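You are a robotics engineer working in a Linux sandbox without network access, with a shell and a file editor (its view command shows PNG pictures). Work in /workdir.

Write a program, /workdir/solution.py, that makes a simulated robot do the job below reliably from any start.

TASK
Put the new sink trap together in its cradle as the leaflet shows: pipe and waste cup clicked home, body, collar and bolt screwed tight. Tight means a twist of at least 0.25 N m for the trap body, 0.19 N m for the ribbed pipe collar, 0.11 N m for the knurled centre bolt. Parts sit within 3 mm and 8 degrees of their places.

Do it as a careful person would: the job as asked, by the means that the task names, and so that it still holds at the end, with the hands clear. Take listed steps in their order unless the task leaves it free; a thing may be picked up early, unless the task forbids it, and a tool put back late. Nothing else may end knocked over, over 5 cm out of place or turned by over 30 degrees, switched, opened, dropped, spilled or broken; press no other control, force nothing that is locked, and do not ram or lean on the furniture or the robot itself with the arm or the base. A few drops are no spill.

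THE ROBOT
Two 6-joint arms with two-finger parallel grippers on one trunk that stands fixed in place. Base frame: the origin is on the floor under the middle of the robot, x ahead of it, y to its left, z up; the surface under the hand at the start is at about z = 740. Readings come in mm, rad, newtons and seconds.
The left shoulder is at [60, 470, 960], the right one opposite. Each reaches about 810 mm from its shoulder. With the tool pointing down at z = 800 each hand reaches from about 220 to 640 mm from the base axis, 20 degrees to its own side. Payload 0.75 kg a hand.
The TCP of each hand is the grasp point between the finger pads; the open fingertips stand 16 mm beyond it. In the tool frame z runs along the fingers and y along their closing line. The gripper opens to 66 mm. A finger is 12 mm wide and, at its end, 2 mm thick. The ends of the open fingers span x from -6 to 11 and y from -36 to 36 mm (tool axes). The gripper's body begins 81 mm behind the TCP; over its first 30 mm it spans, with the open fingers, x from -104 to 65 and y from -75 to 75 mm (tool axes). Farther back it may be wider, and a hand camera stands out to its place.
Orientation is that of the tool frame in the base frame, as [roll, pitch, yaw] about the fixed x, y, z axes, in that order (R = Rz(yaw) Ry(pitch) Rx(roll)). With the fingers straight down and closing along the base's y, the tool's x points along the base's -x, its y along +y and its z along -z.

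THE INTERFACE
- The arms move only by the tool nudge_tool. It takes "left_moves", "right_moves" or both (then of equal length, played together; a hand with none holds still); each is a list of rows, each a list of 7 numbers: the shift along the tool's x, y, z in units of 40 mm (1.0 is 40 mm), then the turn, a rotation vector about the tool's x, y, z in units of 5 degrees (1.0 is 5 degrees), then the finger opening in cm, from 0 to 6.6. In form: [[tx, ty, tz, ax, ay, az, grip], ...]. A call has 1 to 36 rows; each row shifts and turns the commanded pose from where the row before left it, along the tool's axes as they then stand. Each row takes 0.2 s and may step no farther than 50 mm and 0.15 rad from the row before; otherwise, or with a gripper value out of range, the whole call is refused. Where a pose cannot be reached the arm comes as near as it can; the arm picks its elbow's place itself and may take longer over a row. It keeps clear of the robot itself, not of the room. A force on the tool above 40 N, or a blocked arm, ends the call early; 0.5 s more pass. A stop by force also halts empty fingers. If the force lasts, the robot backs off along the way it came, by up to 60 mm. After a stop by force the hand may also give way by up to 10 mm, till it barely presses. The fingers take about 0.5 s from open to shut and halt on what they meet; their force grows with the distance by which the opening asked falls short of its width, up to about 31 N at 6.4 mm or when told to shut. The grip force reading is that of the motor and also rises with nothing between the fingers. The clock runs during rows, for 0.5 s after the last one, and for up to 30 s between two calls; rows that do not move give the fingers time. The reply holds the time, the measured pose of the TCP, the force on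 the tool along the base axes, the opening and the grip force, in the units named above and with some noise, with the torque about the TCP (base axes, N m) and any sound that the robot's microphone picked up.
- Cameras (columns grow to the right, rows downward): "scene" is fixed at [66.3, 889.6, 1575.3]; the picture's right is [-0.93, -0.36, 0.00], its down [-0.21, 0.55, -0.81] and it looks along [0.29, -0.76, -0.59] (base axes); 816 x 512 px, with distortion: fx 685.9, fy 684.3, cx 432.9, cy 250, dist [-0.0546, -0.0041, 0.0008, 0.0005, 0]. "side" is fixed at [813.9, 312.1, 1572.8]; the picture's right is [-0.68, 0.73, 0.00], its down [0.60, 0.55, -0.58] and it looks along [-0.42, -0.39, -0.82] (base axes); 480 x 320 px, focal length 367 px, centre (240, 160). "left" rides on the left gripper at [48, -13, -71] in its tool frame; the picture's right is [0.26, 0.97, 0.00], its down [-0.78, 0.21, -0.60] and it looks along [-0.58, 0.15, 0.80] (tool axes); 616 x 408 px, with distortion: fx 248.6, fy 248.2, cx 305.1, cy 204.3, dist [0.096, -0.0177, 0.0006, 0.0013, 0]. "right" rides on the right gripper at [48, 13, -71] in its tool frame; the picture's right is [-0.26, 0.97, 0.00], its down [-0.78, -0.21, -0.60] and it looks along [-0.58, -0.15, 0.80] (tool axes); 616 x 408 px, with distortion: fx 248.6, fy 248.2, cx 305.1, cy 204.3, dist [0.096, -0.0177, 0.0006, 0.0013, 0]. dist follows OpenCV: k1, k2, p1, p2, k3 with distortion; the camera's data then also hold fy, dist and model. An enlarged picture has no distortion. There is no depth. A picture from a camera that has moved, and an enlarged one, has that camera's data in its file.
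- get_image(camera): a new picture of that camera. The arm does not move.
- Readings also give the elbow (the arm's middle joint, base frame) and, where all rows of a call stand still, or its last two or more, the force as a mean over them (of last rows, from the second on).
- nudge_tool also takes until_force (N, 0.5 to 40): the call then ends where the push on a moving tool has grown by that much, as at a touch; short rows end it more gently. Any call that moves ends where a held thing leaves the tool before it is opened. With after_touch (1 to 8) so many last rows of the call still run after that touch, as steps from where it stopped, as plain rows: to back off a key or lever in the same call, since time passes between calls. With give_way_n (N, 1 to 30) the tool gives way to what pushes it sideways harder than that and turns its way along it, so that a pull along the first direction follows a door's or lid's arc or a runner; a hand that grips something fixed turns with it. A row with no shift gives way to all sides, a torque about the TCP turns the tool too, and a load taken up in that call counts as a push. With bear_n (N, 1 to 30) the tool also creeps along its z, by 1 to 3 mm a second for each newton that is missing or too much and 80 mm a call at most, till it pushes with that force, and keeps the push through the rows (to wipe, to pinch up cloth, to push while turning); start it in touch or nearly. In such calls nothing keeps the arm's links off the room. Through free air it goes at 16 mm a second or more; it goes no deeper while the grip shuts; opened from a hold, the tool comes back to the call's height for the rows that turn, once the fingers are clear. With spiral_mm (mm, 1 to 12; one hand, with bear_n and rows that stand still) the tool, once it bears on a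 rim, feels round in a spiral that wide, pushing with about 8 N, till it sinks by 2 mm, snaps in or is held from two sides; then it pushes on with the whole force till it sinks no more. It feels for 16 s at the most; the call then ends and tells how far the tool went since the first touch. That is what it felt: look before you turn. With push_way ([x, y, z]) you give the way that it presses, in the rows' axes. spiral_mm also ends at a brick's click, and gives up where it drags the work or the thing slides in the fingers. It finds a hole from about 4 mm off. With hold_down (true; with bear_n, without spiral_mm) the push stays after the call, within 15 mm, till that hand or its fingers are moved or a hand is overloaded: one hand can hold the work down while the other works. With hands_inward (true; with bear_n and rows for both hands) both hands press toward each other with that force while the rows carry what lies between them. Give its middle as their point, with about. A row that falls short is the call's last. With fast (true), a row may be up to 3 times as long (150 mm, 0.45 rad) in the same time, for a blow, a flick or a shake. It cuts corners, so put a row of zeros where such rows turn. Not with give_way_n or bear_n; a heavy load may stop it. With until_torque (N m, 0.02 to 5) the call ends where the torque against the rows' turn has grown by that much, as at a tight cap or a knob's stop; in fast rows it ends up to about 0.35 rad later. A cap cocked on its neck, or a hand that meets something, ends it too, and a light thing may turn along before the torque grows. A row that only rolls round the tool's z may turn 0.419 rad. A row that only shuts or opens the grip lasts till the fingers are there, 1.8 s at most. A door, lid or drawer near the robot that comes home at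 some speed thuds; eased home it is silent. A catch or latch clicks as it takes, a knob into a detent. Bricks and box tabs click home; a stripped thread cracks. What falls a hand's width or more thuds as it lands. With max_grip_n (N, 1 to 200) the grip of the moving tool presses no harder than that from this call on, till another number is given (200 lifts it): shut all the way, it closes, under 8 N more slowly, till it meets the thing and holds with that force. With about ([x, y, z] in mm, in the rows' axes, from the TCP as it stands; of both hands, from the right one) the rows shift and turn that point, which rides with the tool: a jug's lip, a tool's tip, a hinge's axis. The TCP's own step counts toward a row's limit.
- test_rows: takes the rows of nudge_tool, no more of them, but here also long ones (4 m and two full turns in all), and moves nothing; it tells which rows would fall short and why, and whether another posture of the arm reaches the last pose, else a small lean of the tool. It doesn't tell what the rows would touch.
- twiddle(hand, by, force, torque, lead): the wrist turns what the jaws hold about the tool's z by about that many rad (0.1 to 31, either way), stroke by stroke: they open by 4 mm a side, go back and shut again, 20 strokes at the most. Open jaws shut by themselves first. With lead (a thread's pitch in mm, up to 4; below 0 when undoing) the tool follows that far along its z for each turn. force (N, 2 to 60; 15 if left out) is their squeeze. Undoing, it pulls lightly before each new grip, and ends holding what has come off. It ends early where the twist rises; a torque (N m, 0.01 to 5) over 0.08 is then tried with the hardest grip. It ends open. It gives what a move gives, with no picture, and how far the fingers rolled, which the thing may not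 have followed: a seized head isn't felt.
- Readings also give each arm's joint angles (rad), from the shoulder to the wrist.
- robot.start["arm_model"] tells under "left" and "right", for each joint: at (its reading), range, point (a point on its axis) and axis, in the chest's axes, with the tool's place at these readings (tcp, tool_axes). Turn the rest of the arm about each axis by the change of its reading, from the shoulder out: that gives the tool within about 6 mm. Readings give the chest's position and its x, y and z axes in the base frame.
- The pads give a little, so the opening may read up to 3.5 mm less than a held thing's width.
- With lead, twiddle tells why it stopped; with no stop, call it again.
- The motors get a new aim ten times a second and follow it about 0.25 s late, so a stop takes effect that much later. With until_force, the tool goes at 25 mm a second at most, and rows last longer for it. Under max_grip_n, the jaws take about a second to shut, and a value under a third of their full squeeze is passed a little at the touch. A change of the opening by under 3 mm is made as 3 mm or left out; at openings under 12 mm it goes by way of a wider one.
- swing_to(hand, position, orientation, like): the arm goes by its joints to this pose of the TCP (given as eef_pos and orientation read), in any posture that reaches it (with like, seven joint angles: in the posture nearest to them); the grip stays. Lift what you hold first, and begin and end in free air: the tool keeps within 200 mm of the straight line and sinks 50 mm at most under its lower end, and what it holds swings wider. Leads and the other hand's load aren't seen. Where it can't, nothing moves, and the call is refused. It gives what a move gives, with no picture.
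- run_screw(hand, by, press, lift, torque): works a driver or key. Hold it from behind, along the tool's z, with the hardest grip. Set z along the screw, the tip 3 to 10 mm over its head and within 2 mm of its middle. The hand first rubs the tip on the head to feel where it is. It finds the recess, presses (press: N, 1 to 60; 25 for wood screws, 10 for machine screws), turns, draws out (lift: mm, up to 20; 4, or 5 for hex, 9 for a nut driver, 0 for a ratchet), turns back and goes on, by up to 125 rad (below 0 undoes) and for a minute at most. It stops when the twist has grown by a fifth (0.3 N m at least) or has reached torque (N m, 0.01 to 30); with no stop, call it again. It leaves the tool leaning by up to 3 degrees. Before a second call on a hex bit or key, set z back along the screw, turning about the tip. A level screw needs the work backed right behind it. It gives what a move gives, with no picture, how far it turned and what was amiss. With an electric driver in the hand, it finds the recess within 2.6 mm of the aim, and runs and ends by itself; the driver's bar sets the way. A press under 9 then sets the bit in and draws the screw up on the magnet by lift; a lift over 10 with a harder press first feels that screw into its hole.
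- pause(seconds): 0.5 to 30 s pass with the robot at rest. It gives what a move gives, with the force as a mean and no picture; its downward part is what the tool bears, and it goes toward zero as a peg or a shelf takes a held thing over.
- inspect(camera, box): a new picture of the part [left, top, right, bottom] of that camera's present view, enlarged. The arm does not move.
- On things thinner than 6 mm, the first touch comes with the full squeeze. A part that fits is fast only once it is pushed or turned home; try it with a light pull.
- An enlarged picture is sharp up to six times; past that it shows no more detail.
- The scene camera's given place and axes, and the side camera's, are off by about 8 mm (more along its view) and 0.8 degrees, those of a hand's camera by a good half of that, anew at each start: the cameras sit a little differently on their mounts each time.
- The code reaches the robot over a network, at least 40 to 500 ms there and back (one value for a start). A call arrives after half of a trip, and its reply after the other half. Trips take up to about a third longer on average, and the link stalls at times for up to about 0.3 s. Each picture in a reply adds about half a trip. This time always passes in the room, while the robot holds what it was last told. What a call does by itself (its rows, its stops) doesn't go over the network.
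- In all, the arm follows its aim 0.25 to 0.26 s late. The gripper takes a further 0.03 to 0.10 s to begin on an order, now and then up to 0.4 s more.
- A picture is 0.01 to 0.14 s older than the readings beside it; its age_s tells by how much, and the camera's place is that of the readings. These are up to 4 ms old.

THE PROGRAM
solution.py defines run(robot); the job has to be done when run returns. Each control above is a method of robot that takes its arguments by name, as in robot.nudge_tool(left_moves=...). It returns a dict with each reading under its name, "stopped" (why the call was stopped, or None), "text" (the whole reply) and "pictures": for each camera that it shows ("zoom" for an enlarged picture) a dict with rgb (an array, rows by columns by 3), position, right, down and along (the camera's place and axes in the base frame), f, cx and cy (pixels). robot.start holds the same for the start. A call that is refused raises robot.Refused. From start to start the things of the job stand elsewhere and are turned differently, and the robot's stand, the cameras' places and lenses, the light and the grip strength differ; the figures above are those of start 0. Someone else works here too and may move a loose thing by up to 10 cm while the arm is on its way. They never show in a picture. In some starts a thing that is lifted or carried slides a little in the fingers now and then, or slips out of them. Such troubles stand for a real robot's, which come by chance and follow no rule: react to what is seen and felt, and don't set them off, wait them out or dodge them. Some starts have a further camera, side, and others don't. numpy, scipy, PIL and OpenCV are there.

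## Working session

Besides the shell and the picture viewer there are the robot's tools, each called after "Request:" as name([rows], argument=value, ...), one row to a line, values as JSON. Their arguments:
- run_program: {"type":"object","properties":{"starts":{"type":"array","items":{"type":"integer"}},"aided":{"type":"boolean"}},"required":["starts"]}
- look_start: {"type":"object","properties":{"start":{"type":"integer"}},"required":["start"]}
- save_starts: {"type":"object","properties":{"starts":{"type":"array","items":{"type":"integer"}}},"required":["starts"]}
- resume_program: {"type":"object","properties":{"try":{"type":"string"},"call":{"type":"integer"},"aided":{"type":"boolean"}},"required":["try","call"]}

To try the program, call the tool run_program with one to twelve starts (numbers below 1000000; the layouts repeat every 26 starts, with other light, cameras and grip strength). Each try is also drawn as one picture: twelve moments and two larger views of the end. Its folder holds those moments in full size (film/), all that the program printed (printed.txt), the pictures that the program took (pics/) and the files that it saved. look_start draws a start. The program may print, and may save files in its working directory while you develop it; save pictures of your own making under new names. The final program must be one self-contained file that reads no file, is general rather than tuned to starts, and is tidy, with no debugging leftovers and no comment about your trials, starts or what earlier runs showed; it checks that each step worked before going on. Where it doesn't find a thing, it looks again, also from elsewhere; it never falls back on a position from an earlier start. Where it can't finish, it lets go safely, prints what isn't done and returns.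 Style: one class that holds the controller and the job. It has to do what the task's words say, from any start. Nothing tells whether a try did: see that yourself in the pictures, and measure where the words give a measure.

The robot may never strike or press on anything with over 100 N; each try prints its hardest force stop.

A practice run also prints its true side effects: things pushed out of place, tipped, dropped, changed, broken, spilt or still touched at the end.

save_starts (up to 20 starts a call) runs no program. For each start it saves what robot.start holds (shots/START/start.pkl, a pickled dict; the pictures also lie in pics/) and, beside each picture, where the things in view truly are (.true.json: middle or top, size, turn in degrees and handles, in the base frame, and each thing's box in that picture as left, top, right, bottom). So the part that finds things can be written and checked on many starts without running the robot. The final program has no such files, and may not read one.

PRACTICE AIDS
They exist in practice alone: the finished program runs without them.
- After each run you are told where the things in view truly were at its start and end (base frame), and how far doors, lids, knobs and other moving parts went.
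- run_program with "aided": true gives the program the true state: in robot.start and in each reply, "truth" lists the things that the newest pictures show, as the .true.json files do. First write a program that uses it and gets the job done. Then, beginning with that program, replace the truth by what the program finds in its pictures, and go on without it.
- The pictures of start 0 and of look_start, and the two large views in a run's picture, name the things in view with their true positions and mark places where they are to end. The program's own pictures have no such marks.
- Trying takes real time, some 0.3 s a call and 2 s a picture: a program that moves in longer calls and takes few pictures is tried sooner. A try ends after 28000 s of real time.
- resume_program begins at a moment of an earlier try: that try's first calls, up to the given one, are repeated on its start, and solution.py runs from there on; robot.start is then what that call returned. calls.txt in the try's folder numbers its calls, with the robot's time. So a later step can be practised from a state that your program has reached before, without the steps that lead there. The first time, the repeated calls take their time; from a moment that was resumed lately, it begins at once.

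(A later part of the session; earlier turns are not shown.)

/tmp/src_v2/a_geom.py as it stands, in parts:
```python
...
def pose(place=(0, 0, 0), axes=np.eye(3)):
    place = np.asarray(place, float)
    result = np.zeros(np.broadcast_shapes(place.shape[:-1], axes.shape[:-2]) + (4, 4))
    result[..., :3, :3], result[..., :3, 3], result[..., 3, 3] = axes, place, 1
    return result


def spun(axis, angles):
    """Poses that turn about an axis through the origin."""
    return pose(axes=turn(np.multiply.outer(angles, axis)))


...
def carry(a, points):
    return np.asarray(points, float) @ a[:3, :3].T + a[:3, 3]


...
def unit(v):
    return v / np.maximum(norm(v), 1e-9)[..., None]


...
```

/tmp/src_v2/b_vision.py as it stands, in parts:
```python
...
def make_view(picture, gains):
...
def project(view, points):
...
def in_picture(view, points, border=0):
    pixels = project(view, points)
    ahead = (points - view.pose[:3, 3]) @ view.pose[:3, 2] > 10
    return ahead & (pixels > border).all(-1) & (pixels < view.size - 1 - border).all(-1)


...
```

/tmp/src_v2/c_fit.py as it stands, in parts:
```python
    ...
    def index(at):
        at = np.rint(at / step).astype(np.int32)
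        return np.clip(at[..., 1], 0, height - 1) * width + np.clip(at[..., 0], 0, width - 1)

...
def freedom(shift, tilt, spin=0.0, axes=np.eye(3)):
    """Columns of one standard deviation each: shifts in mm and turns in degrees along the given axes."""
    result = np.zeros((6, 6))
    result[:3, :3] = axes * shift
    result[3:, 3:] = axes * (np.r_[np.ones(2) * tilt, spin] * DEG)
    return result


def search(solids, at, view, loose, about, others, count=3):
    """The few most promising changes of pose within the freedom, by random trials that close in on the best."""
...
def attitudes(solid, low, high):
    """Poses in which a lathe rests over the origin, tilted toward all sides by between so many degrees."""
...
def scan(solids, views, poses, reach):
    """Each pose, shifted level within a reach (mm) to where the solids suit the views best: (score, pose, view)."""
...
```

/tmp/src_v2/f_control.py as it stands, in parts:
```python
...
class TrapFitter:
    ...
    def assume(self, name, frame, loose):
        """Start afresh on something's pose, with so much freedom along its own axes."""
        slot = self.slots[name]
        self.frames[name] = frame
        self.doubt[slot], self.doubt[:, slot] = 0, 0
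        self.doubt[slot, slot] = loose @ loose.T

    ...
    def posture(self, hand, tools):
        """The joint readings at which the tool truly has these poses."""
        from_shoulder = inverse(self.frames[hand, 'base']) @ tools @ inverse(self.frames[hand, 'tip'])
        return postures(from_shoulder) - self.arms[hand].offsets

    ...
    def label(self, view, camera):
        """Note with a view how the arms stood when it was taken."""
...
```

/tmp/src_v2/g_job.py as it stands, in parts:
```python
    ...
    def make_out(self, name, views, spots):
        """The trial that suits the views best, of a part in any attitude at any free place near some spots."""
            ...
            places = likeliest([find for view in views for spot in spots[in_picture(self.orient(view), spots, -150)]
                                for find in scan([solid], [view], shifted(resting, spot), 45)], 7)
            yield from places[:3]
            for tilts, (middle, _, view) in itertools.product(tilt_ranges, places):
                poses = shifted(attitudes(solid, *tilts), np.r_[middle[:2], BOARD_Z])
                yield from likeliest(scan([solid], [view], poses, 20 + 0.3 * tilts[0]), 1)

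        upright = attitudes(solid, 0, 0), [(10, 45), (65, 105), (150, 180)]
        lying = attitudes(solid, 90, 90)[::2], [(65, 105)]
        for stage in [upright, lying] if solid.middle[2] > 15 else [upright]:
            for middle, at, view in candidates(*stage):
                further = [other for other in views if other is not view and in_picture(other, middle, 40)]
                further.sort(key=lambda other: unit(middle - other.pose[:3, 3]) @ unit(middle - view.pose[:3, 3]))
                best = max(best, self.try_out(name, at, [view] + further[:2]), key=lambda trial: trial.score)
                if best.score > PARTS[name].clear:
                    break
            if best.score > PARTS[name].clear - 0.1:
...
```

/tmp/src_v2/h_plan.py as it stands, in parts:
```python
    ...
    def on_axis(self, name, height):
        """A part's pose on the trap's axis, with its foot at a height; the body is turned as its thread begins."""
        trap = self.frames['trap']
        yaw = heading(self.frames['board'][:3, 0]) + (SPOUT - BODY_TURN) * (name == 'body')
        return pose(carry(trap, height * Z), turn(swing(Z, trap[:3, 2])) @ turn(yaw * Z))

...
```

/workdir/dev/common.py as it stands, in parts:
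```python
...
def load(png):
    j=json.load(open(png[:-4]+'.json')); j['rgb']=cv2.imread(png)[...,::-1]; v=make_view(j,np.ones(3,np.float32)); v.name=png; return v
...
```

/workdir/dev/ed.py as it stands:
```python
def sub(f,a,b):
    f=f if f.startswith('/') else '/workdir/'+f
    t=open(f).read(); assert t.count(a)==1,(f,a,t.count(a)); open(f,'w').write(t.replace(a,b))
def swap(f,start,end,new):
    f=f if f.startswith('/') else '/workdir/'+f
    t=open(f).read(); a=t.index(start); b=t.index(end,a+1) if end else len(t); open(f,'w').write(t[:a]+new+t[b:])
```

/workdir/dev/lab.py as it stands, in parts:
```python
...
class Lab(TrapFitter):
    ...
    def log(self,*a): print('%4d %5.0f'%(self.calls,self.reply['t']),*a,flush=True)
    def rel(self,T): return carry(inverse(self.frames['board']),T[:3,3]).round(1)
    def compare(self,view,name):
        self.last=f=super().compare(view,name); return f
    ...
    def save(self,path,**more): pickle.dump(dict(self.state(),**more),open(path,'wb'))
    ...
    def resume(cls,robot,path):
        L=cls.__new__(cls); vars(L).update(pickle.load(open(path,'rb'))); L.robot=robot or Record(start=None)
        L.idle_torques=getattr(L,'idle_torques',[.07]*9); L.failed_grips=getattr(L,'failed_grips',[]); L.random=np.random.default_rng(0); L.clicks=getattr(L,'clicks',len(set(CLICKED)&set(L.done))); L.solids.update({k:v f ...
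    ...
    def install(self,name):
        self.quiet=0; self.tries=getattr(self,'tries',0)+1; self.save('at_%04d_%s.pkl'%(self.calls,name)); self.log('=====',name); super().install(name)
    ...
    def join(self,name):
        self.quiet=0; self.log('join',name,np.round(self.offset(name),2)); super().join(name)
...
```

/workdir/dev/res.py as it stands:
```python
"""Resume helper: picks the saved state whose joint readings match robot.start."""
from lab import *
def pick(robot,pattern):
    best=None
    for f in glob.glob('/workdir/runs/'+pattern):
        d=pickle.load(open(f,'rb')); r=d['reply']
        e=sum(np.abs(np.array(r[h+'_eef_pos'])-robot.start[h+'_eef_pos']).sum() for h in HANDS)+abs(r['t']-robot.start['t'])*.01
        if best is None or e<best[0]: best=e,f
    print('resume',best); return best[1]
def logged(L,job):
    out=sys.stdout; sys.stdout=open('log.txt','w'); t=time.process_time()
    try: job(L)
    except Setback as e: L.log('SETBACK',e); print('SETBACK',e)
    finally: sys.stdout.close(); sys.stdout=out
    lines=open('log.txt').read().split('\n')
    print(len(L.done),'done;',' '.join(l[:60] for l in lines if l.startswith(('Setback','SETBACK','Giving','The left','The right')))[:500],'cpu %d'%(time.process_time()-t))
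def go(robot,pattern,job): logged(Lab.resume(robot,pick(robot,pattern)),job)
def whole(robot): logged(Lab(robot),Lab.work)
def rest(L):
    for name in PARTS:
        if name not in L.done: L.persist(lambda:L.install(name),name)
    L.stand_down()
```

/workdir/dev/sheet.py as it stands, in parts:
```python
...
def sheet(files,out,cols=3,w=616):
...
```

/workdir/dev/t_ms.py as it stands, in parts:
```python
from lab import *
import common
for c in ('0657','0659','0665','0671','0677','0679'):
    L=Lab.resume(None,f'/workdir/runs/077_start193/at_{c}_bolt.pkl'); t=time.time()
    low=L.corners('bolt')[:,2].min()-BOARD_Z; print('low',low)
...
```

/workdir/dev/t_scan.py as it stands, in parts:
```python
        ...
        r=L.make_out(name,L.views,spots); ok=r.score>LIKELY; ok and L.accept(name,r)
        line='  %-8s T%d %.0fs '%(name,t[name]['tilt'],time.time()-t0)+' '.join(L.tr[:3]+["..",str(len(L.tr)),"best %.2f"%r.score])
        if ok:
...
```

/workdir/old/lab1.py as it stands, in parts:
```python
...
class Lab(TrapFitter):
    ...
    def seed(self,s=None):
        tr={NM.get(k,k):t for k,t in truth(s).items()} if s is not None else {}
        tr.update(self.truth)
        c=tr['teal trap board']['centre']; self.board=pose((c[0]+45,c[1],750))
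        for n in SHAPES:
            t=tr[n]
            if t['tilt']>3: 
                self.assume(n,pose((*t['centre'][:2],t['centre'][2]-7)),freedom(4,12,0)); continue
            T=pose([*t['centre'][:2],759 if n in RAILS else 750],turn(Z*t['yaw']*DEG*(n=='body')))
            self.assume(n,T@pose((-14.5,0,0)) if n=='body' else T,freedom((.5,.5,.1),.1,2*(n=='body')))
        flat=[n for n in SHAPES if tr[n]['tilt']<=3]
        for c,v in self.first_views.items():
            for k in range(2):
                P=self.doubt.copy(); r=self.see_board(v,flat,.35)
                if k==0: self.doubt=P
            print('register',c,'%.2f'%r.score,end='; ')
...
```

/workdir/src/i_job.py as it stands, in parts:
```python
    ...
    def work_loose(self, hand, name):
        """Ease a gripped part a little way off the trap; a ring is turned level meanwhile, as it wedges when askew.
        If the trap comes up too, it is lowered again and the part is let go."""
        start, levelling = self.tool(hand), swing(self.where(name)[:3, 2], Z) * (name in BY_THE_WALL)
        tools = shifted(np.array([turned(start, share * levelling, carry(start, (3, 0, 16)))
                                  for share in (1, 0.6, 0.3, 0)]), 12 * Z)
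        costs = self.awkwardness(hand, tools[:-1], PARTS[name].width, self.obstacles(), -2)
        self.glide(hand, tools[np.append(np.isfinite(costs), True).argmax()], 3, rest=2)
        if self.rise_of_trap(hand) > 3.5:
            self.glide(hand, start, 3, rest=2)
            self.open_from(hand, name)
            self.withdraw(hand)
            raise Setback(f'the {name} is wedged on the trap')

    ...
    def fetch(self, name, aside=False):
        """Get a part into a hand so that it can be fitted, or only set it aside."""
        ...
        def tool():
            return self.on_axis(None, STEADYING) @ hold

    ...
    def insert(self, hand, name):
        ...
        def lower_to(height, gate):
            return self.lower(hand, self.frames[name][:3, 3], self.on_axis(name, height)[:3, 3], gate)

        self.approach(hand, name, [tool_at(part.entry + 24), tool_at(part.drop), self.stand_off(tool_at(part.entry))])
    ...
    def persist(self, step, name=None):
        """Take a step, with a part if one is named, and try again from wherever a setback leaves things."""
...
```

```bash
cd /workdir && cat > dev/t_rel.py <<'EOF'
import glob,re,sys,numpy as np
num=lambda s:np.array(s.split(),float)
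for name in sys.argv[1:]:
    rows=[]
    for f in sorted(glob.glob('/workdir/runs/0[678]*/log.txt')):
        ls=open(f).read().split('\n'); trap=None
        for i,l in enumerate(ls):
            m=re.search(r'see trap .* at \[(.*?)\] tilt \[(.*?)\]',l)
            if m: trap=(num(m[1]),num(m[2]))
            m=re.search(r'open (\w+) %s at \[(.*?)\] gap ([\d.]+) .* tcp \[(.*?)\]'%name,l)
            if m and trap is not None:
                p,t=num(m[2]),num(m[4])
                if np.hypot(*p[:2])>10: continue
                ax=trap[0][:2]+p[2]*np.radians(trap[1]); u=p[:2]-t[:2]; u/=np.hypot(*u); d=p[:2]-ax
                nxt=next((x for x in ls[i+1:] if 'Setback' in x or 'tamp' in x or 'join' in x),'')
                rows.append((2 if 'Setback' in nxt else 1 if 'tamp' in nxt else 0,d@u,u[0]*d[1]-u[1]*d[0],p[2],f.split('/')[3][-7:],nxt[11:60]))
    print(name)
    for o in (0,1,2): print(' ',o,' | '.join('%.1f %.1f %.1f'%r[1:4] for r in sorted(rows,key=lambda r:r[1]) if r[0]==o))
EOF
python dev/t_rel.py washer seal; grep -n "===== washer" runs/082_start*/log.txt
```

```text
washer
  0 -0.5 -0.2 165.9 | -0.3 -0.1 167.4 | -0.3 -0.1 165.8 | -0.2 0.0 166.7 | -0.2 -0.1 167.7 | -0.2 0.3 166.4 | -0.2 -0.3 167.0 | -0.1 -0.2 167.9 | -0.1 -0.3 166.0 | -0.0 0.4 167.5 | 0.0 -0.3 166.5 | 0.1 0.1 167.7 | 0.1 0.8 167.2 | 0.1 -0.1 166.5 | 0.2 -0.0 167.2 | 0.3 -0.2 167.9 | 0.3 0.3 166.7 | 0.3 0.1 165.6 | 0.4 -0.3 166.3 | 0.6 0.0 165.9 | 2.0 -1.6 167.7 | 2.2 -1.2 167.5
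  1 -0.4 0.2 164.8 | -0.3 -0.1 167.3 | -0.2 -0.2 167.2 | -0.2 0.4 166.9 | -0.1 0.4 167.5 | -0.1 0.9 168.5 | -0.0 -0.2 167.8 | 0.1 0.0 167.2 | 0.3 0.0 167.9 | 0.3 0.3 166.4 | 2.8 -0.6 167.7
  2 -0.2 -0.2 166.6 | -0.1 -0.4 167.3 | -0.1 -0.2 169.8 | 0.0 0.2 165.8 | 2.2 -2.2 170.5
seal
  0 -2.1 -1.5 57.5 | -1.8 1.9 56.5 | -0.5 -0.3 57.3 | -0.5 -0.2 55.6 | -0.4 0.4 59.4 | -0.3 0.1 57.8 | -0.3 0.3 57.5 | -0.2 0.4 56.8 | -0.1 -0.6 56.8 | -0.1 -0.1 57.3 | -0.1 -0.1 57.2 | -0.1 -0.4 56.2 | -0.0 0.1 56.6 | 0.0 0.0 57.3 | 0.0 0.3 55.9 | 0.1 0.3 58.5 | 0.1 -0.4 56.7 | 0.2 -0.1 57.1 | 0.2 -0.1 57.4 | 0.2 -0.2 57.2 | 0.3 0.2 58.3 | 0.3 0.1 57.1 | 0.3 -0.1 58.4 | 0.4 0.4 59.8 | 0.4 -0.2 56.3 | 0.5 0.4 60.1 | 0.6 0.2 57.9 | 3.3 0.8 58.2
  1 -0.5 0.1 58.6 | -0.2 -0.1 57.0 | 0.2 0.3 59.4 | 0.4 -0.5 56.1 | 0.4 -0.1 57.7 | 0.4 -0.4 57.8 | 0.7 2.2 60.7
  2 -2.3 -2.4 57.5 | -0.4 0.3 56.7 | -0.2 -0.4 57.4 | 0.1 -0.4 55.7 | 0.4 0.0 57.6 | 0.5 -0.1 56.3 | 3.0 0.5 56.1
runs/082_start131/log.txt:207: 305   481 ===== washer
runs/082_start172/log.txt:222: 308   560 ===== washer
runs/082_start211/log.txt:167: 258   427 ===== washer
```

```bash
cd /workdir && cat > dev/x_hang.py <<'EOF'
import sys; sys.path.insert(0,'/workdir/dev')
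from res import *
class Hang(Lab):
    off=None
    def lower(self,hand,point,goal,gate):
        if self.off is not None:
            u=unit((carry(self.tool(hand),point)-carry(self.tool(hand),(3,0,16)))*(1,1,0)); goal=goal+self.off[0]*u+self.off[1]*np.cross(Z,u)
        return super().lower(hand,point,goal,gate)
    def insert(self,hand,name):
        self.off=self.offs.pop(0) if self.offs and name=='washer' else None; self.log('OFFSET',self.off)
        try: super().insert(hand,name)
        finally: self.off=None
def job(offs):
    def f(L):
        L.offs=list(offs); L.persist(lambda:L.install('washer'),'washer')
    return f
def start(robot,offs): logged(Hang.resume(robot,pick(robot,'082_*/at_*_washer.pkl')),job(offs))
EOF
cat > solution.py <<'EOF'
import sys; sys.path.insert(0,'/workdir/dev')
from x_hang import *
def run(robot): start(robot,[(-3,0),(-2.5,0),(-2,0),(-1.5,0),(-1.5,0),(-1,0),(-1,0),(-.5,0)])
EOF
cat > dev/hang.sh <<'EOF'
for f in "$@"; do echo "== $f"; grep "OFFSET\|RISE\|loose\|open .* washer at\|tamp\|join washer\|Setback\|makeshift" $f/log.txt | cut -c12-75; done; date
EOF
```

```text
(no output)
```

Request:
resume_program(try="082_start211", call=258)

```text
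start 211: the program ran to its end; ended at 780 s after 234 calls; force stops 0; side effects: none; picture: runs/083_start211/film.png
truly, at the start (base frame, mm): red bowl seal middle [400.0, 135.0, 761.0], turned -90.0 degrees; blue pipe washer middle [535.0, 155.0, 762.0], turned -90.0 degrees; black waste gasket middle [395.0, -180.0, 761.0], turned -90.0 degrees; waste flange middle [511.0, -244.0, 757.0], turned -7.0 degrees; domed stopper middle [593.0, -302.0, 761.0], turned 28.0 degrees; trap body middle [463.0, 331.0, 790.0], turned 76.0 degrees; tail pipe middle [564.0, 322.0, 797.0], turned -147.0 degrees; ribbed pipe collar middle [306.0, -230.0, 759.0], turned 129.0 degrees; waste cup middle [418.0, -274.0, 773.0], turned 117.0 degrees; knurled centre bolt middle [616.0, -15.0, 770.0], turned 104.0 degrees; trap bowl middle [525.0, -5.0, 778.0], turned -90.0 degrees; teal trap board middle [480.0, -5.0, 755.0], turned -90.0 degrees
truly, at the end (base frame, mm): red bowl seal middle [525.0, -5.0, 792.0], turned -25.0 degrees; blue pipe washer middle [524.0, -5.0, 877.0], turned -59.0 degrees; black waste gasket middle [395.0, -180.0, 761.0], turned -90.0 degrees; waste flange middle [511.0, -244.0, 757.0], turned -7.0 degrees; domed stopper middle [593.0, -302.0, 761.0], turned 28.0 degrees; trap body middle [524.0, -19.0, 834.0], turned -88.0 degrees; tail pipe middle [524.0, -5.0, 872.0], turned -131.0 degrees; ribbed pipe collar middle [305.0, -230.0, 759.0], turned 129.0 degrees; waste cup middle [418.0, -274.0, 773.0], turned 117.0 degrees; knurled centre bolt middle [616.0, -15.0, 770.0], turned 104.0 degrees; trap bowl middle [524.0, -5.0, 778.0], turned -90.0 degrees; teal trap board middle [480.0, -5.0, 755.0], turned -90.0 degrees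; leaflet middle [815.0, -17.0, 873.0], turned -102.0 degrees
resume (np.float64(1.0069999999999772), '/workdir/runs/082_start211/at_0258_washer.pkl')
4 done; Setback: the washer is not on its way to its seat. Setback: the washer is not on its way to its seat. Setback: the washer is not on its way to its seat. Setback: the washer is not on its way to its seat. Setback: the washer is not on its way to its seat. cpu 29
```

```bash
cd /workdir && sh dev/hang.sh runs/083_*
```

```text
== runs/083_start211
OFFSET (-3, 0)
  open left washer at [ -1.7  -2.6 167.2] gap 3.4 gf 3 F [2.6, -
e washer is not on its way to its seat.
  loose washer [164.44   2.24   0.6 ] gap 3.1 gf 4 F [-4.3, 6.7,
  RISE 0.2 lean now 0
OFFSET (-2.5, 0)
  open left washer at [  1.2   0.9 167.5] gap 3.4 gf 3 F [3.4, -
e washer is not on its way to its seat.
  loose washer [163.95   1.6    0.49] gap 3.4 gf 4 F [0.2, 0.6, 
  RISE -0.1 lean now 0
OFFSET (-2, 0)
  open left washer at [ -2.6  -2.4 168.9] gap 3.6 gf 4 F [-2.4, 
e washer is not on its way to its seat.
  loose washer [164.06   2.66   0.67] gap 3.4 gf 4 F [-3.8, -4.5
  RISE -0.3 lean now 27
OFFSET (-1.5, 0)
  open right washer at [ -2.7  -0.1 167.2] gap 3.4 gf 4 F [-0.7,
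e washer is not on its way to its seat.
  loose washer [163.63   0.41   0.37] gap 3.1 gf 4 F [-4.2, -5.6
  RISE -0.0 lean now 0
OFFSET (-1.5, 0)
  open right washer at [  0.1  -3.1 166.3] gap 3.1 gf 4 F [6.8, 
e washer is not on its way to its seat.
  loose washer [164.87   1.1    0.59] gap 3.1 gf 4 F [-0.2, -0.6
  RISE -0.1 lean now 0
OFFSET (-1, 0)
  open right washer at [ -2.4  -0.5 167.4] gap 3.1 gf 3 F [4.8, 
tamp washer [162.48   0.22   0.21]
join washer [124.29   0.51   0.  ]
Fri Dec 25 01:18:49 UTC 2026
```

```bash
cd /workdir && python - <<'EOF'
import sys; sys.path.insert(0,'/workdir/dev')
from ed import *
sub('src/i_job.py','''            return self.lower(hand, self.frames[name][:3, 3], self.on_axis(name, height)[:3, 3], gate)
''','''            foot = (SQUASHED @ self.frames[name] if name == 'washer' else self.frames[name])[:3, 3]
            return self.lower(hand, foot, self.on_axis(name, height)[:3, 3], gate)
''')
EOF
cat > solution.py <<'EOF'
import sys; sys.path.insert(0,'/workdir/dev')
from x_hang import *
count=[0]
def loose(self,hand,name):
    count[0]+=1
    if count[0]<=6: self.awkwardness=lambda hand,tools,*a:np.full(len(tools),np.inf)
    try: Lab.work_loose(self,hand,name)
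    finally: self.__dict__.pop('awkwardness',None)
Hang.work_loose=loose
def run(robot): start(robot,[(-3,0),(-3,0),(-3,0),(-2.7,0),(-2.7,0)])
EOF
```

```text
(no output)
```

Request:
resume_program(try="082_start211", call=258)

```text
start 211: the program ran to its end; ended at 748 s after 240 calls; force stops 0; side effects: none; picture: runs/084_start211/film.png
truly, at the start (base frame, mm): red bowl seal middle [400.0, 135.0, 761.0], turned -90.0 degrees; blue pipe washer middle [535.0, 155.0, 762.0], turned -90.0 degrees; black waste gasket middle [395.0, -180.0, 761.0], turned -90.0 degrees; waste flange middle [511.0, -244.0, 757.0], turned -7.0 degrees; domed stopper middle [593.0, -302.0, 761.0], turned 28.0 degrees; trap body middle [463.0, 331.0, 790.0], turned 76.0 degrees; tail pipe middle [564.0, 322.0, 797.0], turned -147.0 degrees; ribbed pipe collar middle [306.0, -230.0, 759.0], turned 129.0 degrees; waste cup middle [418.0, -274.0, 773.0], turned 117.0 degrees; knurled centre bolt middle [616.0, -15.0, 770.0], turned 104.0 degrees; trap bowl middle [525.0, -5.0, 778.0], turned -90.0 degrees; teal trap board middle [480.0, -5.0, 755.0], turned -90.0 degrees
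truly, at the end (base frame, mm): blue pipe washer middle [525.0, -5.0, 877.0], turned -20.0 degrees; black waste gasket middle [395.0, -180.0, 761.0], turned -90.0 degrees; waste flange middle [511.0, -244.0, 757.0], turned -7.0 degrees; domed stopper middle [593.0, -302.0, 761.0], turned 28.0 degrees; trap body middle [526.0, -19.0, 834.0], turned -87.0 degrees; tail pipe middle [525.0, -5.0, 872.0], turned -130.0 degrees; ribbed pipe collar middle [305.0, -230.0, 759.0], turned 129.0 degrees; waste cup middle [418.0, -274.0, 773.0], turned 117.0 degrees; knurled centre bolt middle [616.0, -15.0, 770.0], turned 104.0 degrees; trap bowl middle [525.0, -5.0, 778.0], turned -89.0 degrees; teal trap board middle [480.0, -5.0, 755.0], turned -90.0 degrees; leaflet middle [815.0, -17.0, 873.0], turned -102.0 degrees
resume (np.float64(0.8069999999999828), '/workdir/runs/082_start211/at_0258_washer.pkl')
4 done; Setback: the washer is not on its way to its seat. Setback: the washer is not on its way to its seat. Setback: the washer is wedged on the trap. Setback: the washer is not on its way to its seat. cpu 28
```

```bash
cd /workdir && sh dev/hang.sh runs/084_*
```

```text
== runs/084_start211
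OFFSET (-3, 0)
  open left washer at [ -1.7  -2.3 166.6] gap 2.9 gf 2 F [4.3, -
e washer is not on its way to its seat.
  loose washer [164.09   1.14   0.52] gap 3.4 gf 4 F [0.2, -1.3,
  RISE 0.5 lean now 30
OFFSET (-3, 0)
  open right washer at [ -1.9   1.1 167.3] gap 3.1 gf 3 F [-4.6,
e washer is not on its way to its seat.
  loose washer [163.9    0.39   0.42] gap 3.4 gf 4 F [-3.0, -2.3
  RISE 5.4 lean now 24
  open right washer at [ -1.6  -0.1 167.1] gap 3.4 gf 3 F [1.2, 
e washer is wedged on the trap.
  loose washer [164.33   1.63   0.43] gap 3.1 gf 4 F [-2.3, 3.2,
  RISE -0.3 lean now 25
OFFSET (-3, 0)
  open left washer at [ -2.   -2.8 167.7] gap 2.9 gf 3 F [-2.2, 
e washer is not on its way to its seat.
  loose washer [164.58   2.55   0.72] gap 3.9 gf 4 F [3.6, 3.2, 
  RISE 0.5 lean now 42
OFFSET (-2.7, 0)
  open right washer at [ -1.9   0.9 167.9] gap 0.0 gf 26 F [-0.8
tamp washer [162.15   0.19   0.32]
join washer [124.02   0.88   0.01]
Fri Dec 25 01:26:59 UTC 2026
```

```bash
cd /workdir && sed -i 's/if self.rise_of_trap(hand) > 3.5:/if self.rise_of_trap(hand) > 2:/' src/i_job.py && grep -n "rise_of_trap(hand)" src/i_job.py; grep -n "plan\|ASIDE\|Setback" /tmp/fake_6.txt | cut -c1-150 | head -40; ls -d runs/0[67]*_start* | while read d; do s=${d##*start}; [ $((s%26)) = 6 ] && echo $d; done
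```

```text
71:        if self.rise_of_trap(hand) > 2:
1:   0     0 plan pipe () {'ignored': ['seal', 'body'], 'ahead': True} left 3.9 t55
2:   0     0 plan washer () {'ignored': ['seal', 'body', 'pipe'], 'ahead': True} right 4.6 t40
3:   0     0 plan collar () {'ignored': ['seal', 'body', 'pipe', 'washer'], 'ahead': True} right 2.4 t15
4:   0     0 plan cup () {'ignored': ['seal', 'body', 'pipe', 'washer', 'collar'], 'ahead': True} right 3.1 t20
5:   0     0 plan gasket () {'ignored': ['seal', 'body', 'pipe', 'washer', 'collar', 'cup'], 'ahead': True} right 2.5 t20
6:   0     0 plan flange () {'ignored': ['seal', 'body', 'pipe', 'washer', 'collar', 'cup', 'gasket'], 'ahead': True} right 3.4 t20
7:   0     0 plan bolt () {'ignored': ['seal', 'body', 'pipe', 'washer', 'collar', 'cup', 'gasket', 'flange'], 'ahead': True} right 2.4 t25
8:   0     0 plan stopper () {'ignored': ['seal', 'body', 'pipe', 'washer', 'collar', 'cup', 'gasket', 'flange', 'bolt'], 'ahead': True} NONE
9:   0     0 plan stopper () {'aside': True} right 8.9 t30 via(-105,45)
10:   0     0 ASIDE stopper
11:   0     0 plan stopper (True,) {} right 8.9 t30 via(-105,45)
14:   7     0 plan seal (False,) {} right 2.6 t20
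18:  16     0 plan body (False,) {} left 17.6 t80 via(-47,284 lying)
19:  16     0 plan body () {'ignored': ['stopper']} left 17.6 t80 via(-47,284 lying)
21:  23     0 plan body (False,) {} right 8.7 t-50 via(-165,-315)
23:  31     0 plan body (False,) {} right 2.4 t15
30:  43     0 plan pipe (False,) {} left 3.9 t55
36:  57     0 plan washer (False,) {} right 4.6 t40
40:  66     0 plan collar (False,) {} right 2.4 t15
47:  79     0 plan cup (False,) {} right 3.1 t20
53:  91     0 plan gasket (False,) {} right 2.5 t20
57:  99     0 plan flange (False,) {} right 3.4 t20
61: 107     0 plan bolt (False,) {} right 2.4 t25
70: 127     0 plan stopper (False,) {} right 2.4 t20
runs/070_start136
```

View /workdir/runs/081_start214/film.png

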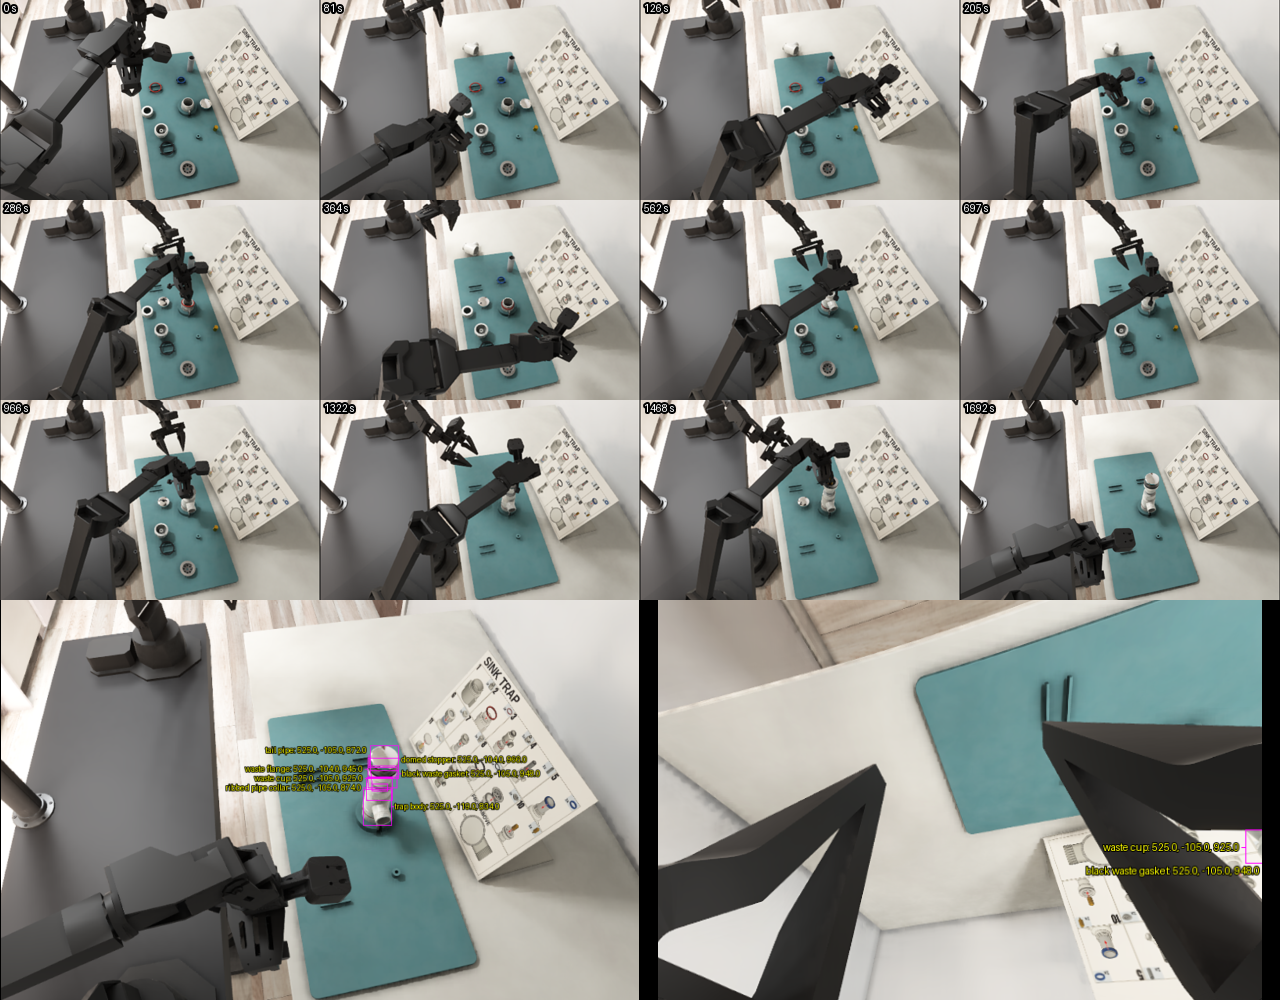

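```bash
cd /workdir && cat > solution.py <<'EOF'
import sys; sys.path.insert(0,'/workdir/dev')
from res import *
def job(L):
    L.persist(L.take_stock); L.save('at_%04d_body.pkl'%L.calls)
    L.persist(lambda:L.fetch('body'),'body'); L.log('READY')
def run(robot): logged(Lab(robot),job)
EOF
```

```text
(no output)
```

Request:
run_program(starts=[214,240])

```text
start 214: the program ran to its end; ended at 157 s after 69 calls; force stops 0; side effects: trap body is still touched; picture: runs/085_start214/film.png
truly, at the start (base frame, mm): red bowl seal middle [400.0, 35.0, 761.0], turned -90.0 degrees; blue pipe washer middle [535.0, 55.0, 762.0], turned -90.0 degrees; black waste gasket middle [395.0, -280.0, 761.0], turned -90.0 degrees; waste flange middle [457.0, -378.0, 757.0], turned -105.0 degrees; domed stopper middle [613.0, -106.0, 761.0], turned 39.0 degrees; trap body middle [425.0, 311.0, 766.0], turned 47.0 degrees; tail pipe middle [598.0, 119.0, 797.0], turned 172.0 degrees; ribbed pipe collar middle [341.0, -94.0, 761.0], turned 21.0 degrees; waste cup middle [384.0, -208.0, 773.0], turned 91.0 degrees; knurled centre bolt middle [615.0, -240.0, 770.0], turned 1.0 degrees; trap bowl middle [525.0, -105.0, 778.0], turned -90.0 degrees; teal trap board middle [480.0, -105.0, 755.0], turned -90.0 degrees
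truly, at the end (base frame, mm): red bowl seal middle [400.0, 35.0, 761.0], turned -90.0 degrees; blue pipe washer middle [535.0, 55.0, 762.0], turned -90.0 degrees; black waste gasket middle [395.0, -280.0, 761.0], turned -90.0 degrees; waste flange middle [457.0, -378.0, 757.0], turned -105.0 degrees; domed stopper middle [613.0, -106.0, 761.0], turned 39.0 degrees; trap body middle [428.0, 312.0, 795.0], turned 48.0 degrees; tail pipe middle [598.0, 119.0, 797.0], turned 172.0 degrees; ribbed pipe collar middle [341.0, -94.0, 761.0], turned 21.0 degrees; waste cup middle [384.0, -208.0, 773.0], turned 91.0 degrees; knurled centre bolt middle [615.0, -240.0, 770.0], turned 1.0 degrees; teal trap board middle [480.0, -105.0, 755.0], turned -90.0 degrees
0 done;  cpu 93

start 240: the program ran to its end; ended at 244 s after 105 calls; force stops 0; side effects: trap body is still touched; picture: runs/085_start240/film.png
truly, at the start (base frame, mm): red bowl seal middle [400.0, 35.0, 761.0], turned -90.0 degrees; blue pipe washer middle [535.0, 55.0, 762.0], turned -90.0 degrees; black waste gasket middle [395.0, -280.0, 761.0], turned -90.0 degrees; waste flange middle [457.0, -378.0, 757.0], turned -105.0 degrees; domed stopper middle [613.0, -106.0, 761.0], turned 39.0 degrees; trap body middle [425.0, 311.0, 766.0], turned 47.0 degrees; tail pipe middle [598.0, 119.0, 797.0], turned 172.0 degrees; ribbed pipe collar middle [341.0, -94.0, 761.0], turned 21.0 degrees; waste cup middle [384.0, -208.0, 773.0], turned 91.0 degrees; knurled centre bolt middle [615.0, -240.0, 770.0], turned 1.0 degrees; trap bowl middle [525.0, -105.0, 778.0], turned -90.0 degrees; teal trap board middle [480.0, -105.0, 755.0], turned -90.0 degrees
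truly, at the end (base frame, mm): red bowl seal middle [400.0, 35.0, 761.0], turned -90.0 degrees; blue pipe washer middle [535.0, 55.0, 762.0], turned -90.0 degrees; black waste gasket middle [395.0, -280.0, 761.0], turned -90.0 degrees; waste flange middle [457.0, -378.0, 757.0], turned -105.0 degrees; domed stopper middle [613.0, -106.0, 761.0], turned 39.0 degrees; trap body middle [427.0, 310.0, 797.0], turned 48.0 degrees; tail pipe middle [598.0, 119.0, 797.0], turned 172.0 degrees; ribbed pipe collar middle [341.0, -94.0, 761.0], turned 21.0 degrees; waste cup middle [384.0, -208.0, 773.0], turned 91.0 degrees; knurled centre bolt middle [615.0, -240.0, 770.0], turned 1.0 degrees; teal trap board middle [480.0, -105.0, 755.0], turned -90.0 degrees
0 done;  cpu 123
```

```bash
cd /workdir && for s in 214 240; do echo == $s; grep "body\|Setback\|READY\|NOWAY" runs/085_start$s/log.txt | cut -c1-150 | head -44; done
```

```text
== 214
  32    69 recognise body False 0.20@(-182,32)T10 0.37@(-143,-101)T5 0.14@(-188,-9)T8 0.24@(-188,13)T32 0.50@(-136,-96)T15 0.19@(-188,5)T31 42
  60   113   see body left 0.62 n373 st0.0 at [-80.7 379.2  22.1] tilt [-42.8  38. ] yaw 47.9 #49
  60   113 recognise body True 0.10@(-204,54)T0 0.24@(-16,29)T0 0.08@(-214,-32)T0 0.18@(-188,20)T41 0.14@(-48,31)T25 0.17@(-193,8)T41 26
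  60   113 plan body (False,) {} left 5.0 t55
  63   150   see body left 0.53 n401 st0.4 at [-80.4 379.6  22.4] tilt [-42.4  38.3] yaw 46.9 #50
  65   152   see body left 0.57 n330 st2.5 at [-80.3 379.5  22.1] tilt [-42.4  38.3] yaw 46.9 #51
  67   155   shut left body gap 40.0 gf 33 F [-2.5, 0.1, 3.9] Tz -0.01 tcp [-136.9  429.6   19.3]
  69   157   see body left 0.55 n292 st5.8 at [-77.7 378.8  51.8] tilt [-42.2  38.4] yaw 46.7 #52
  69   157 READY
== 240
  32    73 recognise body False 0.09@(-196,38)T0 0.09@(-199,-15)T0 0.42@(-133,-97)T21 0.26@(-189,16)T31 0.20@(-187,6)T28 0.43@(-133,-97)T21 44
  68   159 recognise body False 0.09@(-204,55)T0 0.17@(-19,32)T0 0.12@(43,32)T0 0.18@(-191,17)T39 0.24@(-16,29)T0 0.12@(31,26)T12 33
  96   201   see body left 0.75 n263 st0.0 at [-80.1 379.2  22.5] tilt [-42.4  38.4] yaw 46.9 #61
  96   201 recognise body True 0.28@(-67,-273)T10 0.09@(-182,45)T0 0.15@(-277,-44)T10 0.26@(-70,-269)T14 0.18@(-201,13)T33 0.12@(-276,-65)T0 26
  96   201 plan body (False,) {} left 5.2 t60
  99   237   see body left 0.60 n269 st0.4 at [-80.  379.3  21.6] tilt [-42.4  38.3] yaw 47.0 #62
 101   239   see body left 0.63 n202 st0.7 at [-80.  379.3  21.7] tilt [-42.4  38.3] yaw 47.0 #63
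 103   242   shut left body gap 40.0 gf 33 F [-0.7, 0.6, 0.3] Tz -0.02 tcp [-137.4  429.6   18.4]
 105   244   see body left 0.58 n153 st2.5 at [-78.3 379.3  53. ] tilt [-43.1  37.5] yaw 48.1 #64
 105   244 READY
```

```bash
cd /workdir && sed -n '/^def scan/,/^def [a-z]*_board/p' src/c_fit.py | head -40; cat > dev/t_b6.py <<'EOF'
from lab import *
def views_of(L,run):
    vs=[]
    for f in sorted(glob.glob(f'/workdir/runs/{run}/pics/*.png'))[3:]:
        if os.path.basename(f).startswith('000'): continue
        j=json.load(open(f[:-4]+'.json')); j['rgb']=cv2.imread(f)[...,::-1]
        cam='left' if j['position'][1]>-105 else 'right'
        if cam!='left': continue
        v=L.label(make_view(j,L.gains[cam]),cam); v.name=f; vs.append(v)
    return vs
if __name__=='__main__':
    ims=[]
    for run in ('085_start240','085_start214'):
        L=Lab.resume(None,glob.glob(f'/workdir/runs/{run}/at_*_body.pkl')[0]); L.log=lambda *a:None
        T=L.frames['body']; mid=carry(T,SHAPES['body'][0].middle)
        for v in views_of(L,run):
            if in_picture(v,mid,0) and 'zoom' in v.name:
                L.assume('body',T,freedom(2,3,3)); f=L.compare(v,'body')
                s=scan(SHAPES['body'][:1],[v],f.pose[None],5)[0][0]
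                print(run,os.path.basename(v.name),'px',project(v,mid).round(),'fit %.2f scan %.2f'%(f.score,s)); ims.append(v.name)
    os.system('python /workdir/dev/sheet.py /tmp/s.jpg 5 330 '+' '.join(ims[:20]))
EOF
cd dev && python t_b6.py
```

```text
def scan(solids, views, poses, reach):
    """Each pose, shifted level within a reach (mm) to where the solids suit the views best: (score, pose, view)."""
    found, steps = [], np.arange(-reach, reach + 1, 2.5)
    grid = np.stack(np.meshgrid(steps, steps, 0), -1).reshape(-1, 3).astype(np.float32)
    for at in poses:
        middle, scores = carry(at, solids[0].middle), 0
        shifts = grid[in_picture(views[0], middle + grid, 10 / pixel_size(views[0], middle))]
        if len(shifts):
            for view in views:
                size = pixel_size(view, middle)
                edges = outline(placed(solids, at), view, solids[0].radius / 6 / max(size, 0.6), border=-np.inf)
                flow = motion(view, edges, middle)[..., :3].reshape(-1, 3).astype(np.float32)
                pixels = edges.pixels.astype(np.float32) + (shifts @ flow.T).reshape(len(shifts), -1, 2)
                scores += match(view, edges, pixels, int(np.clip(round(2.2 / size), 1, 8)))
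            found.append((scores.max(), shifted(at, shifts[scores.argmax()]), views[0]))
    return found


def teal_board(views):
085_start240 014_zoom.png px [503.  45.] fit 0.70 scan 0.33
085_start240 017_zoom.png px [528. 247.] fit 0.65 scan 0.51
085_start240 057_zoom.png px [517.  78.] fit 0.62 scan 0.37
085_start240 060_zoom.png px [547. 258.] fit 0.64 scan 0.60
085_start240 094_zoom.png px [490.  36.] fit 0.69 scan 0.37
085_start240 097_zoom.png px [522. 234.] fit 0.75 scan 0.52
085_start240 117_zoom.png px [324. 202.] fit 0.60 scan 0.44
085_start240 119_zoom.png px [315. 174.] fit 0.63 scan 0.37
085_start240 123_zoom.png px [333. 201.] fit 0.22 scan 0.24
085_start214 014_zoom.png px [508.  35.] fit 0.68 scan 0.33
085_start214 017_zoom.png px [538. 239.] fit 0.70 scan 0.54
085_start214 051_zoom.png px [517.  52.] fit 0.66 scan 0.34
085_start214 054_zoom.png px [548. 256.] fit 0.62 scan 0.58
085_start214 074_zoom.png px [332. 211.] fit 0.53 scan 0.34
085_start214 076_zoom.png px [329. 181.] fit 0.64 scan 0.35
085_start214 081_zoom.png px [354. 222.] fit 0.33 scan 0.34
```

View /tmp/s.jpg

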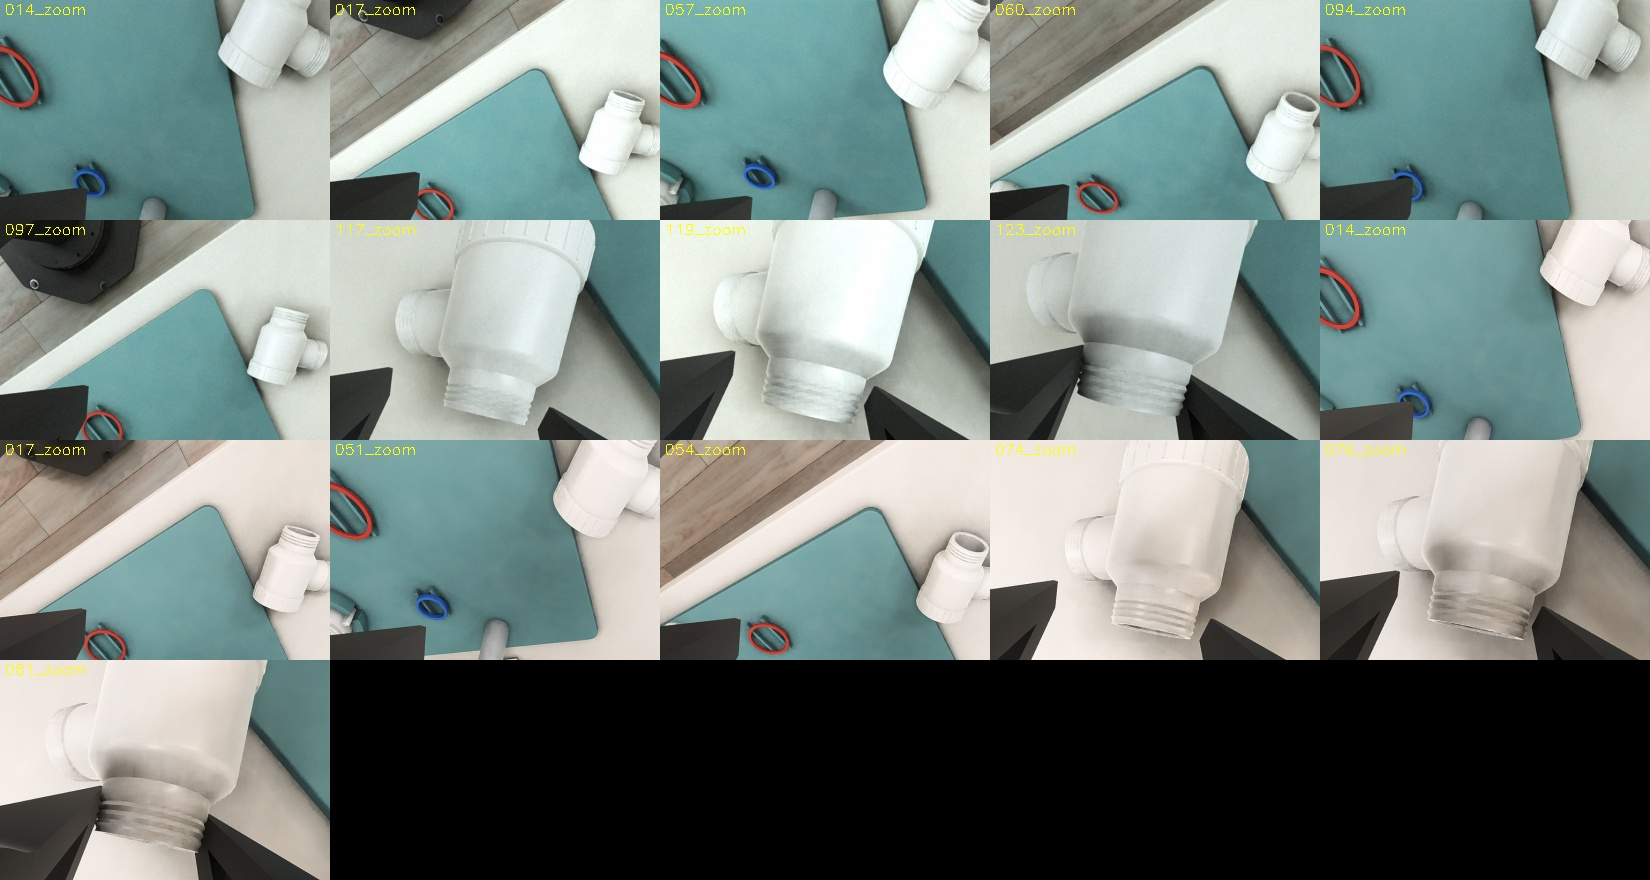

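```bash
cd /workdir && cat > dev/t_b7.py <<'EOF'
from lab import *
def rounds(L,run):
    vs=[]
    for f in sorted(glob.glob(f'/workdir/runs/{run}/pics/*_zoom.png')):
        j=json.load(open(f[:-4]+'.json')); j['rgb']=cv2.imread(f)[...,::-1]
        cam='left' if j['position'][1]>-105 else 'right'
        v=L.label(make_view(j,L.gains[cam]),cam); v.name=os.path.basename(f)[:3]
        other=OTHER[cam]; v.q[other]=L.posture(other,PARKED[other]); vs.append(v)
    return vs
spots=np.stack(np.meshgrid(np.arange(-240, 160, 90), np.arange(-450, 451, 90), 0), -1).reshape(-1, 3)
for run,firsts in (('085_start240',('017','060','097')),('085_start214',('017','054'))):
    L=Lab.resume(None,glob.glob(f'/workdir/runs/{run}/at_*_body.pkl')[0]); L.log=lambda *a:None; L.pictures=False
    vs=rounds(L,run); names=[v.name for v in vs]; frames=dict(L.frames); true=carry(frames['body'],SHAPES['body'][0].middle)
    for k,n in enumerate(firsts):
        i=names.index(n); views=vs[i-5:i+7]; L.frames=dict(frames); L.trials=[]; t=time.time()
        if k==0 and not sys.argv[1:]:
            for o in SEARCH_ORDER[3:]: L.frames.pop(o)
        b=L.make_out('body',views,carry(L.frames['board'],spots))
        near=[x for x in L.trials if int(x.split(',')[1].split(')')[0])>330]
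        print(run,n,'best %.2f'%b.score,L.rel(b.pose),len(L.trials),'near',near,'%.0fs'%(time.time()-t),flush=True)
EOF
cd dev && python t_b7.py
```

```text
085_start240 017 best 0.45 [138.7  48.7  83.7] 34 near ['0.00@(-39,445)T84', '0.34@(-138,431)T67', '0.00@(-196,332)T76'] 31s
085_start240 060 best 0.63 [-79.9 380.2  20.9] 25 near ['0.63@(-79,380)T93'] 26s
085_start240 097 best 0.75 [-80.1 379.2  22.6] 26 near ['0.24@(-111,385)T38', '0.00@(-121,378)T84', '0.16@(-100,413)T151', '0.75@(-80,379)T93'] 24s
085_start214 017 best 0.70 [-80.7 378.7  23. ] 27 near ['0.00@(-40,443)T84', '0.70@(-80,378)T93'] 26s
085_start214 054 best 0.62 [-80.7 379.2  22.2] 26 near ['0.62@(-80,379)T92'] 28s
```

```bash
cd /workdir && python - <<'EOF'
import sys; sys.path.insert(0,'/workdir/dev')
from ed import *
sub('src/g_job.py',"attitudes(solid, 90, 90)[::2], [(65, 105)]","attitudes(solid, 90, 90), [(65, 105)]")
t=open('dev/t_b7.py').read()
t=t.replace("spots=np.stack","import common\n_att=common.attitudes; common.attitudes=lambda s,a,b:spun(Z,float(sys.argv[1])*DEG)@_att(s,a,b)\nspots=np.stack").replace("if k==0 and not sys.argv[1:]:","if k==0:")
open('dev/t_b7.py','w').write(t)
EOF
cd dev && export OMP_NUM_THREADS=1; (python t_b7.py 0 > /tmp/a.txt & python t_b7.py 5.5 > /tmp/b.txt; wait); cut -c1-200 /tmp/a.txt /tmp/b.txt
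```

```text
085_start240 017 best 0.45 [138.7  48.7  83.7] 34 near ['0.00@(-39,445)T84', '0.34@(-138,431)T67', '0.00@(-196,332)T76'] 43s
085_start240 060 best 0.63 [-79.9 380.2  20.9] 25 near ['0.63@(-79,380)T93'] 45s
085_start240 097 best 0.75 [-80.1 379.2  22.6] 26 near ['0.24@(-111,385)T38', '0.00@(-121,378)T84', '0.16@(-100,413)T151', '0.75@(-80,379)T93'] 34s
085_start214 017 best 0.50 [-132.2  -97.6    7.1] 34 near ['0.00@(-40,443)T84', '0.00@(-38,443)T84', '0.33@(-139,430)T66'] 40s
085_start214 054 best 0.62 [-80.7 379.2  22.2] 26 near ['0.62@(-80,379)T92'] 37s
085_start240 017 best 0.65 [-80.5 379.9  22.9] 31 near ['0.65@(-80,379)T93'] 41s
085_start240 060 best 0.63 [-80.  380.2  21. ] 22 near ['0.63@(-80,380)T93'] 37s
085_start240 097 best 0.75 [-80.1 379.2  22.6] 26 near ['0.23@(-115,383)T44', '0.00@(-62,446)T90', '0.18@(-110,397)T169', '0.75@(-80,379)T93'] 37s
085_start214 017 best 0.57 [-132.3  -98.     7.1] 24 near [] 15s
085_start214 054 best 0.62 [-80.7 379.2  22.2] 24 near ['0.62@(-80,379)T92'] 35s
```

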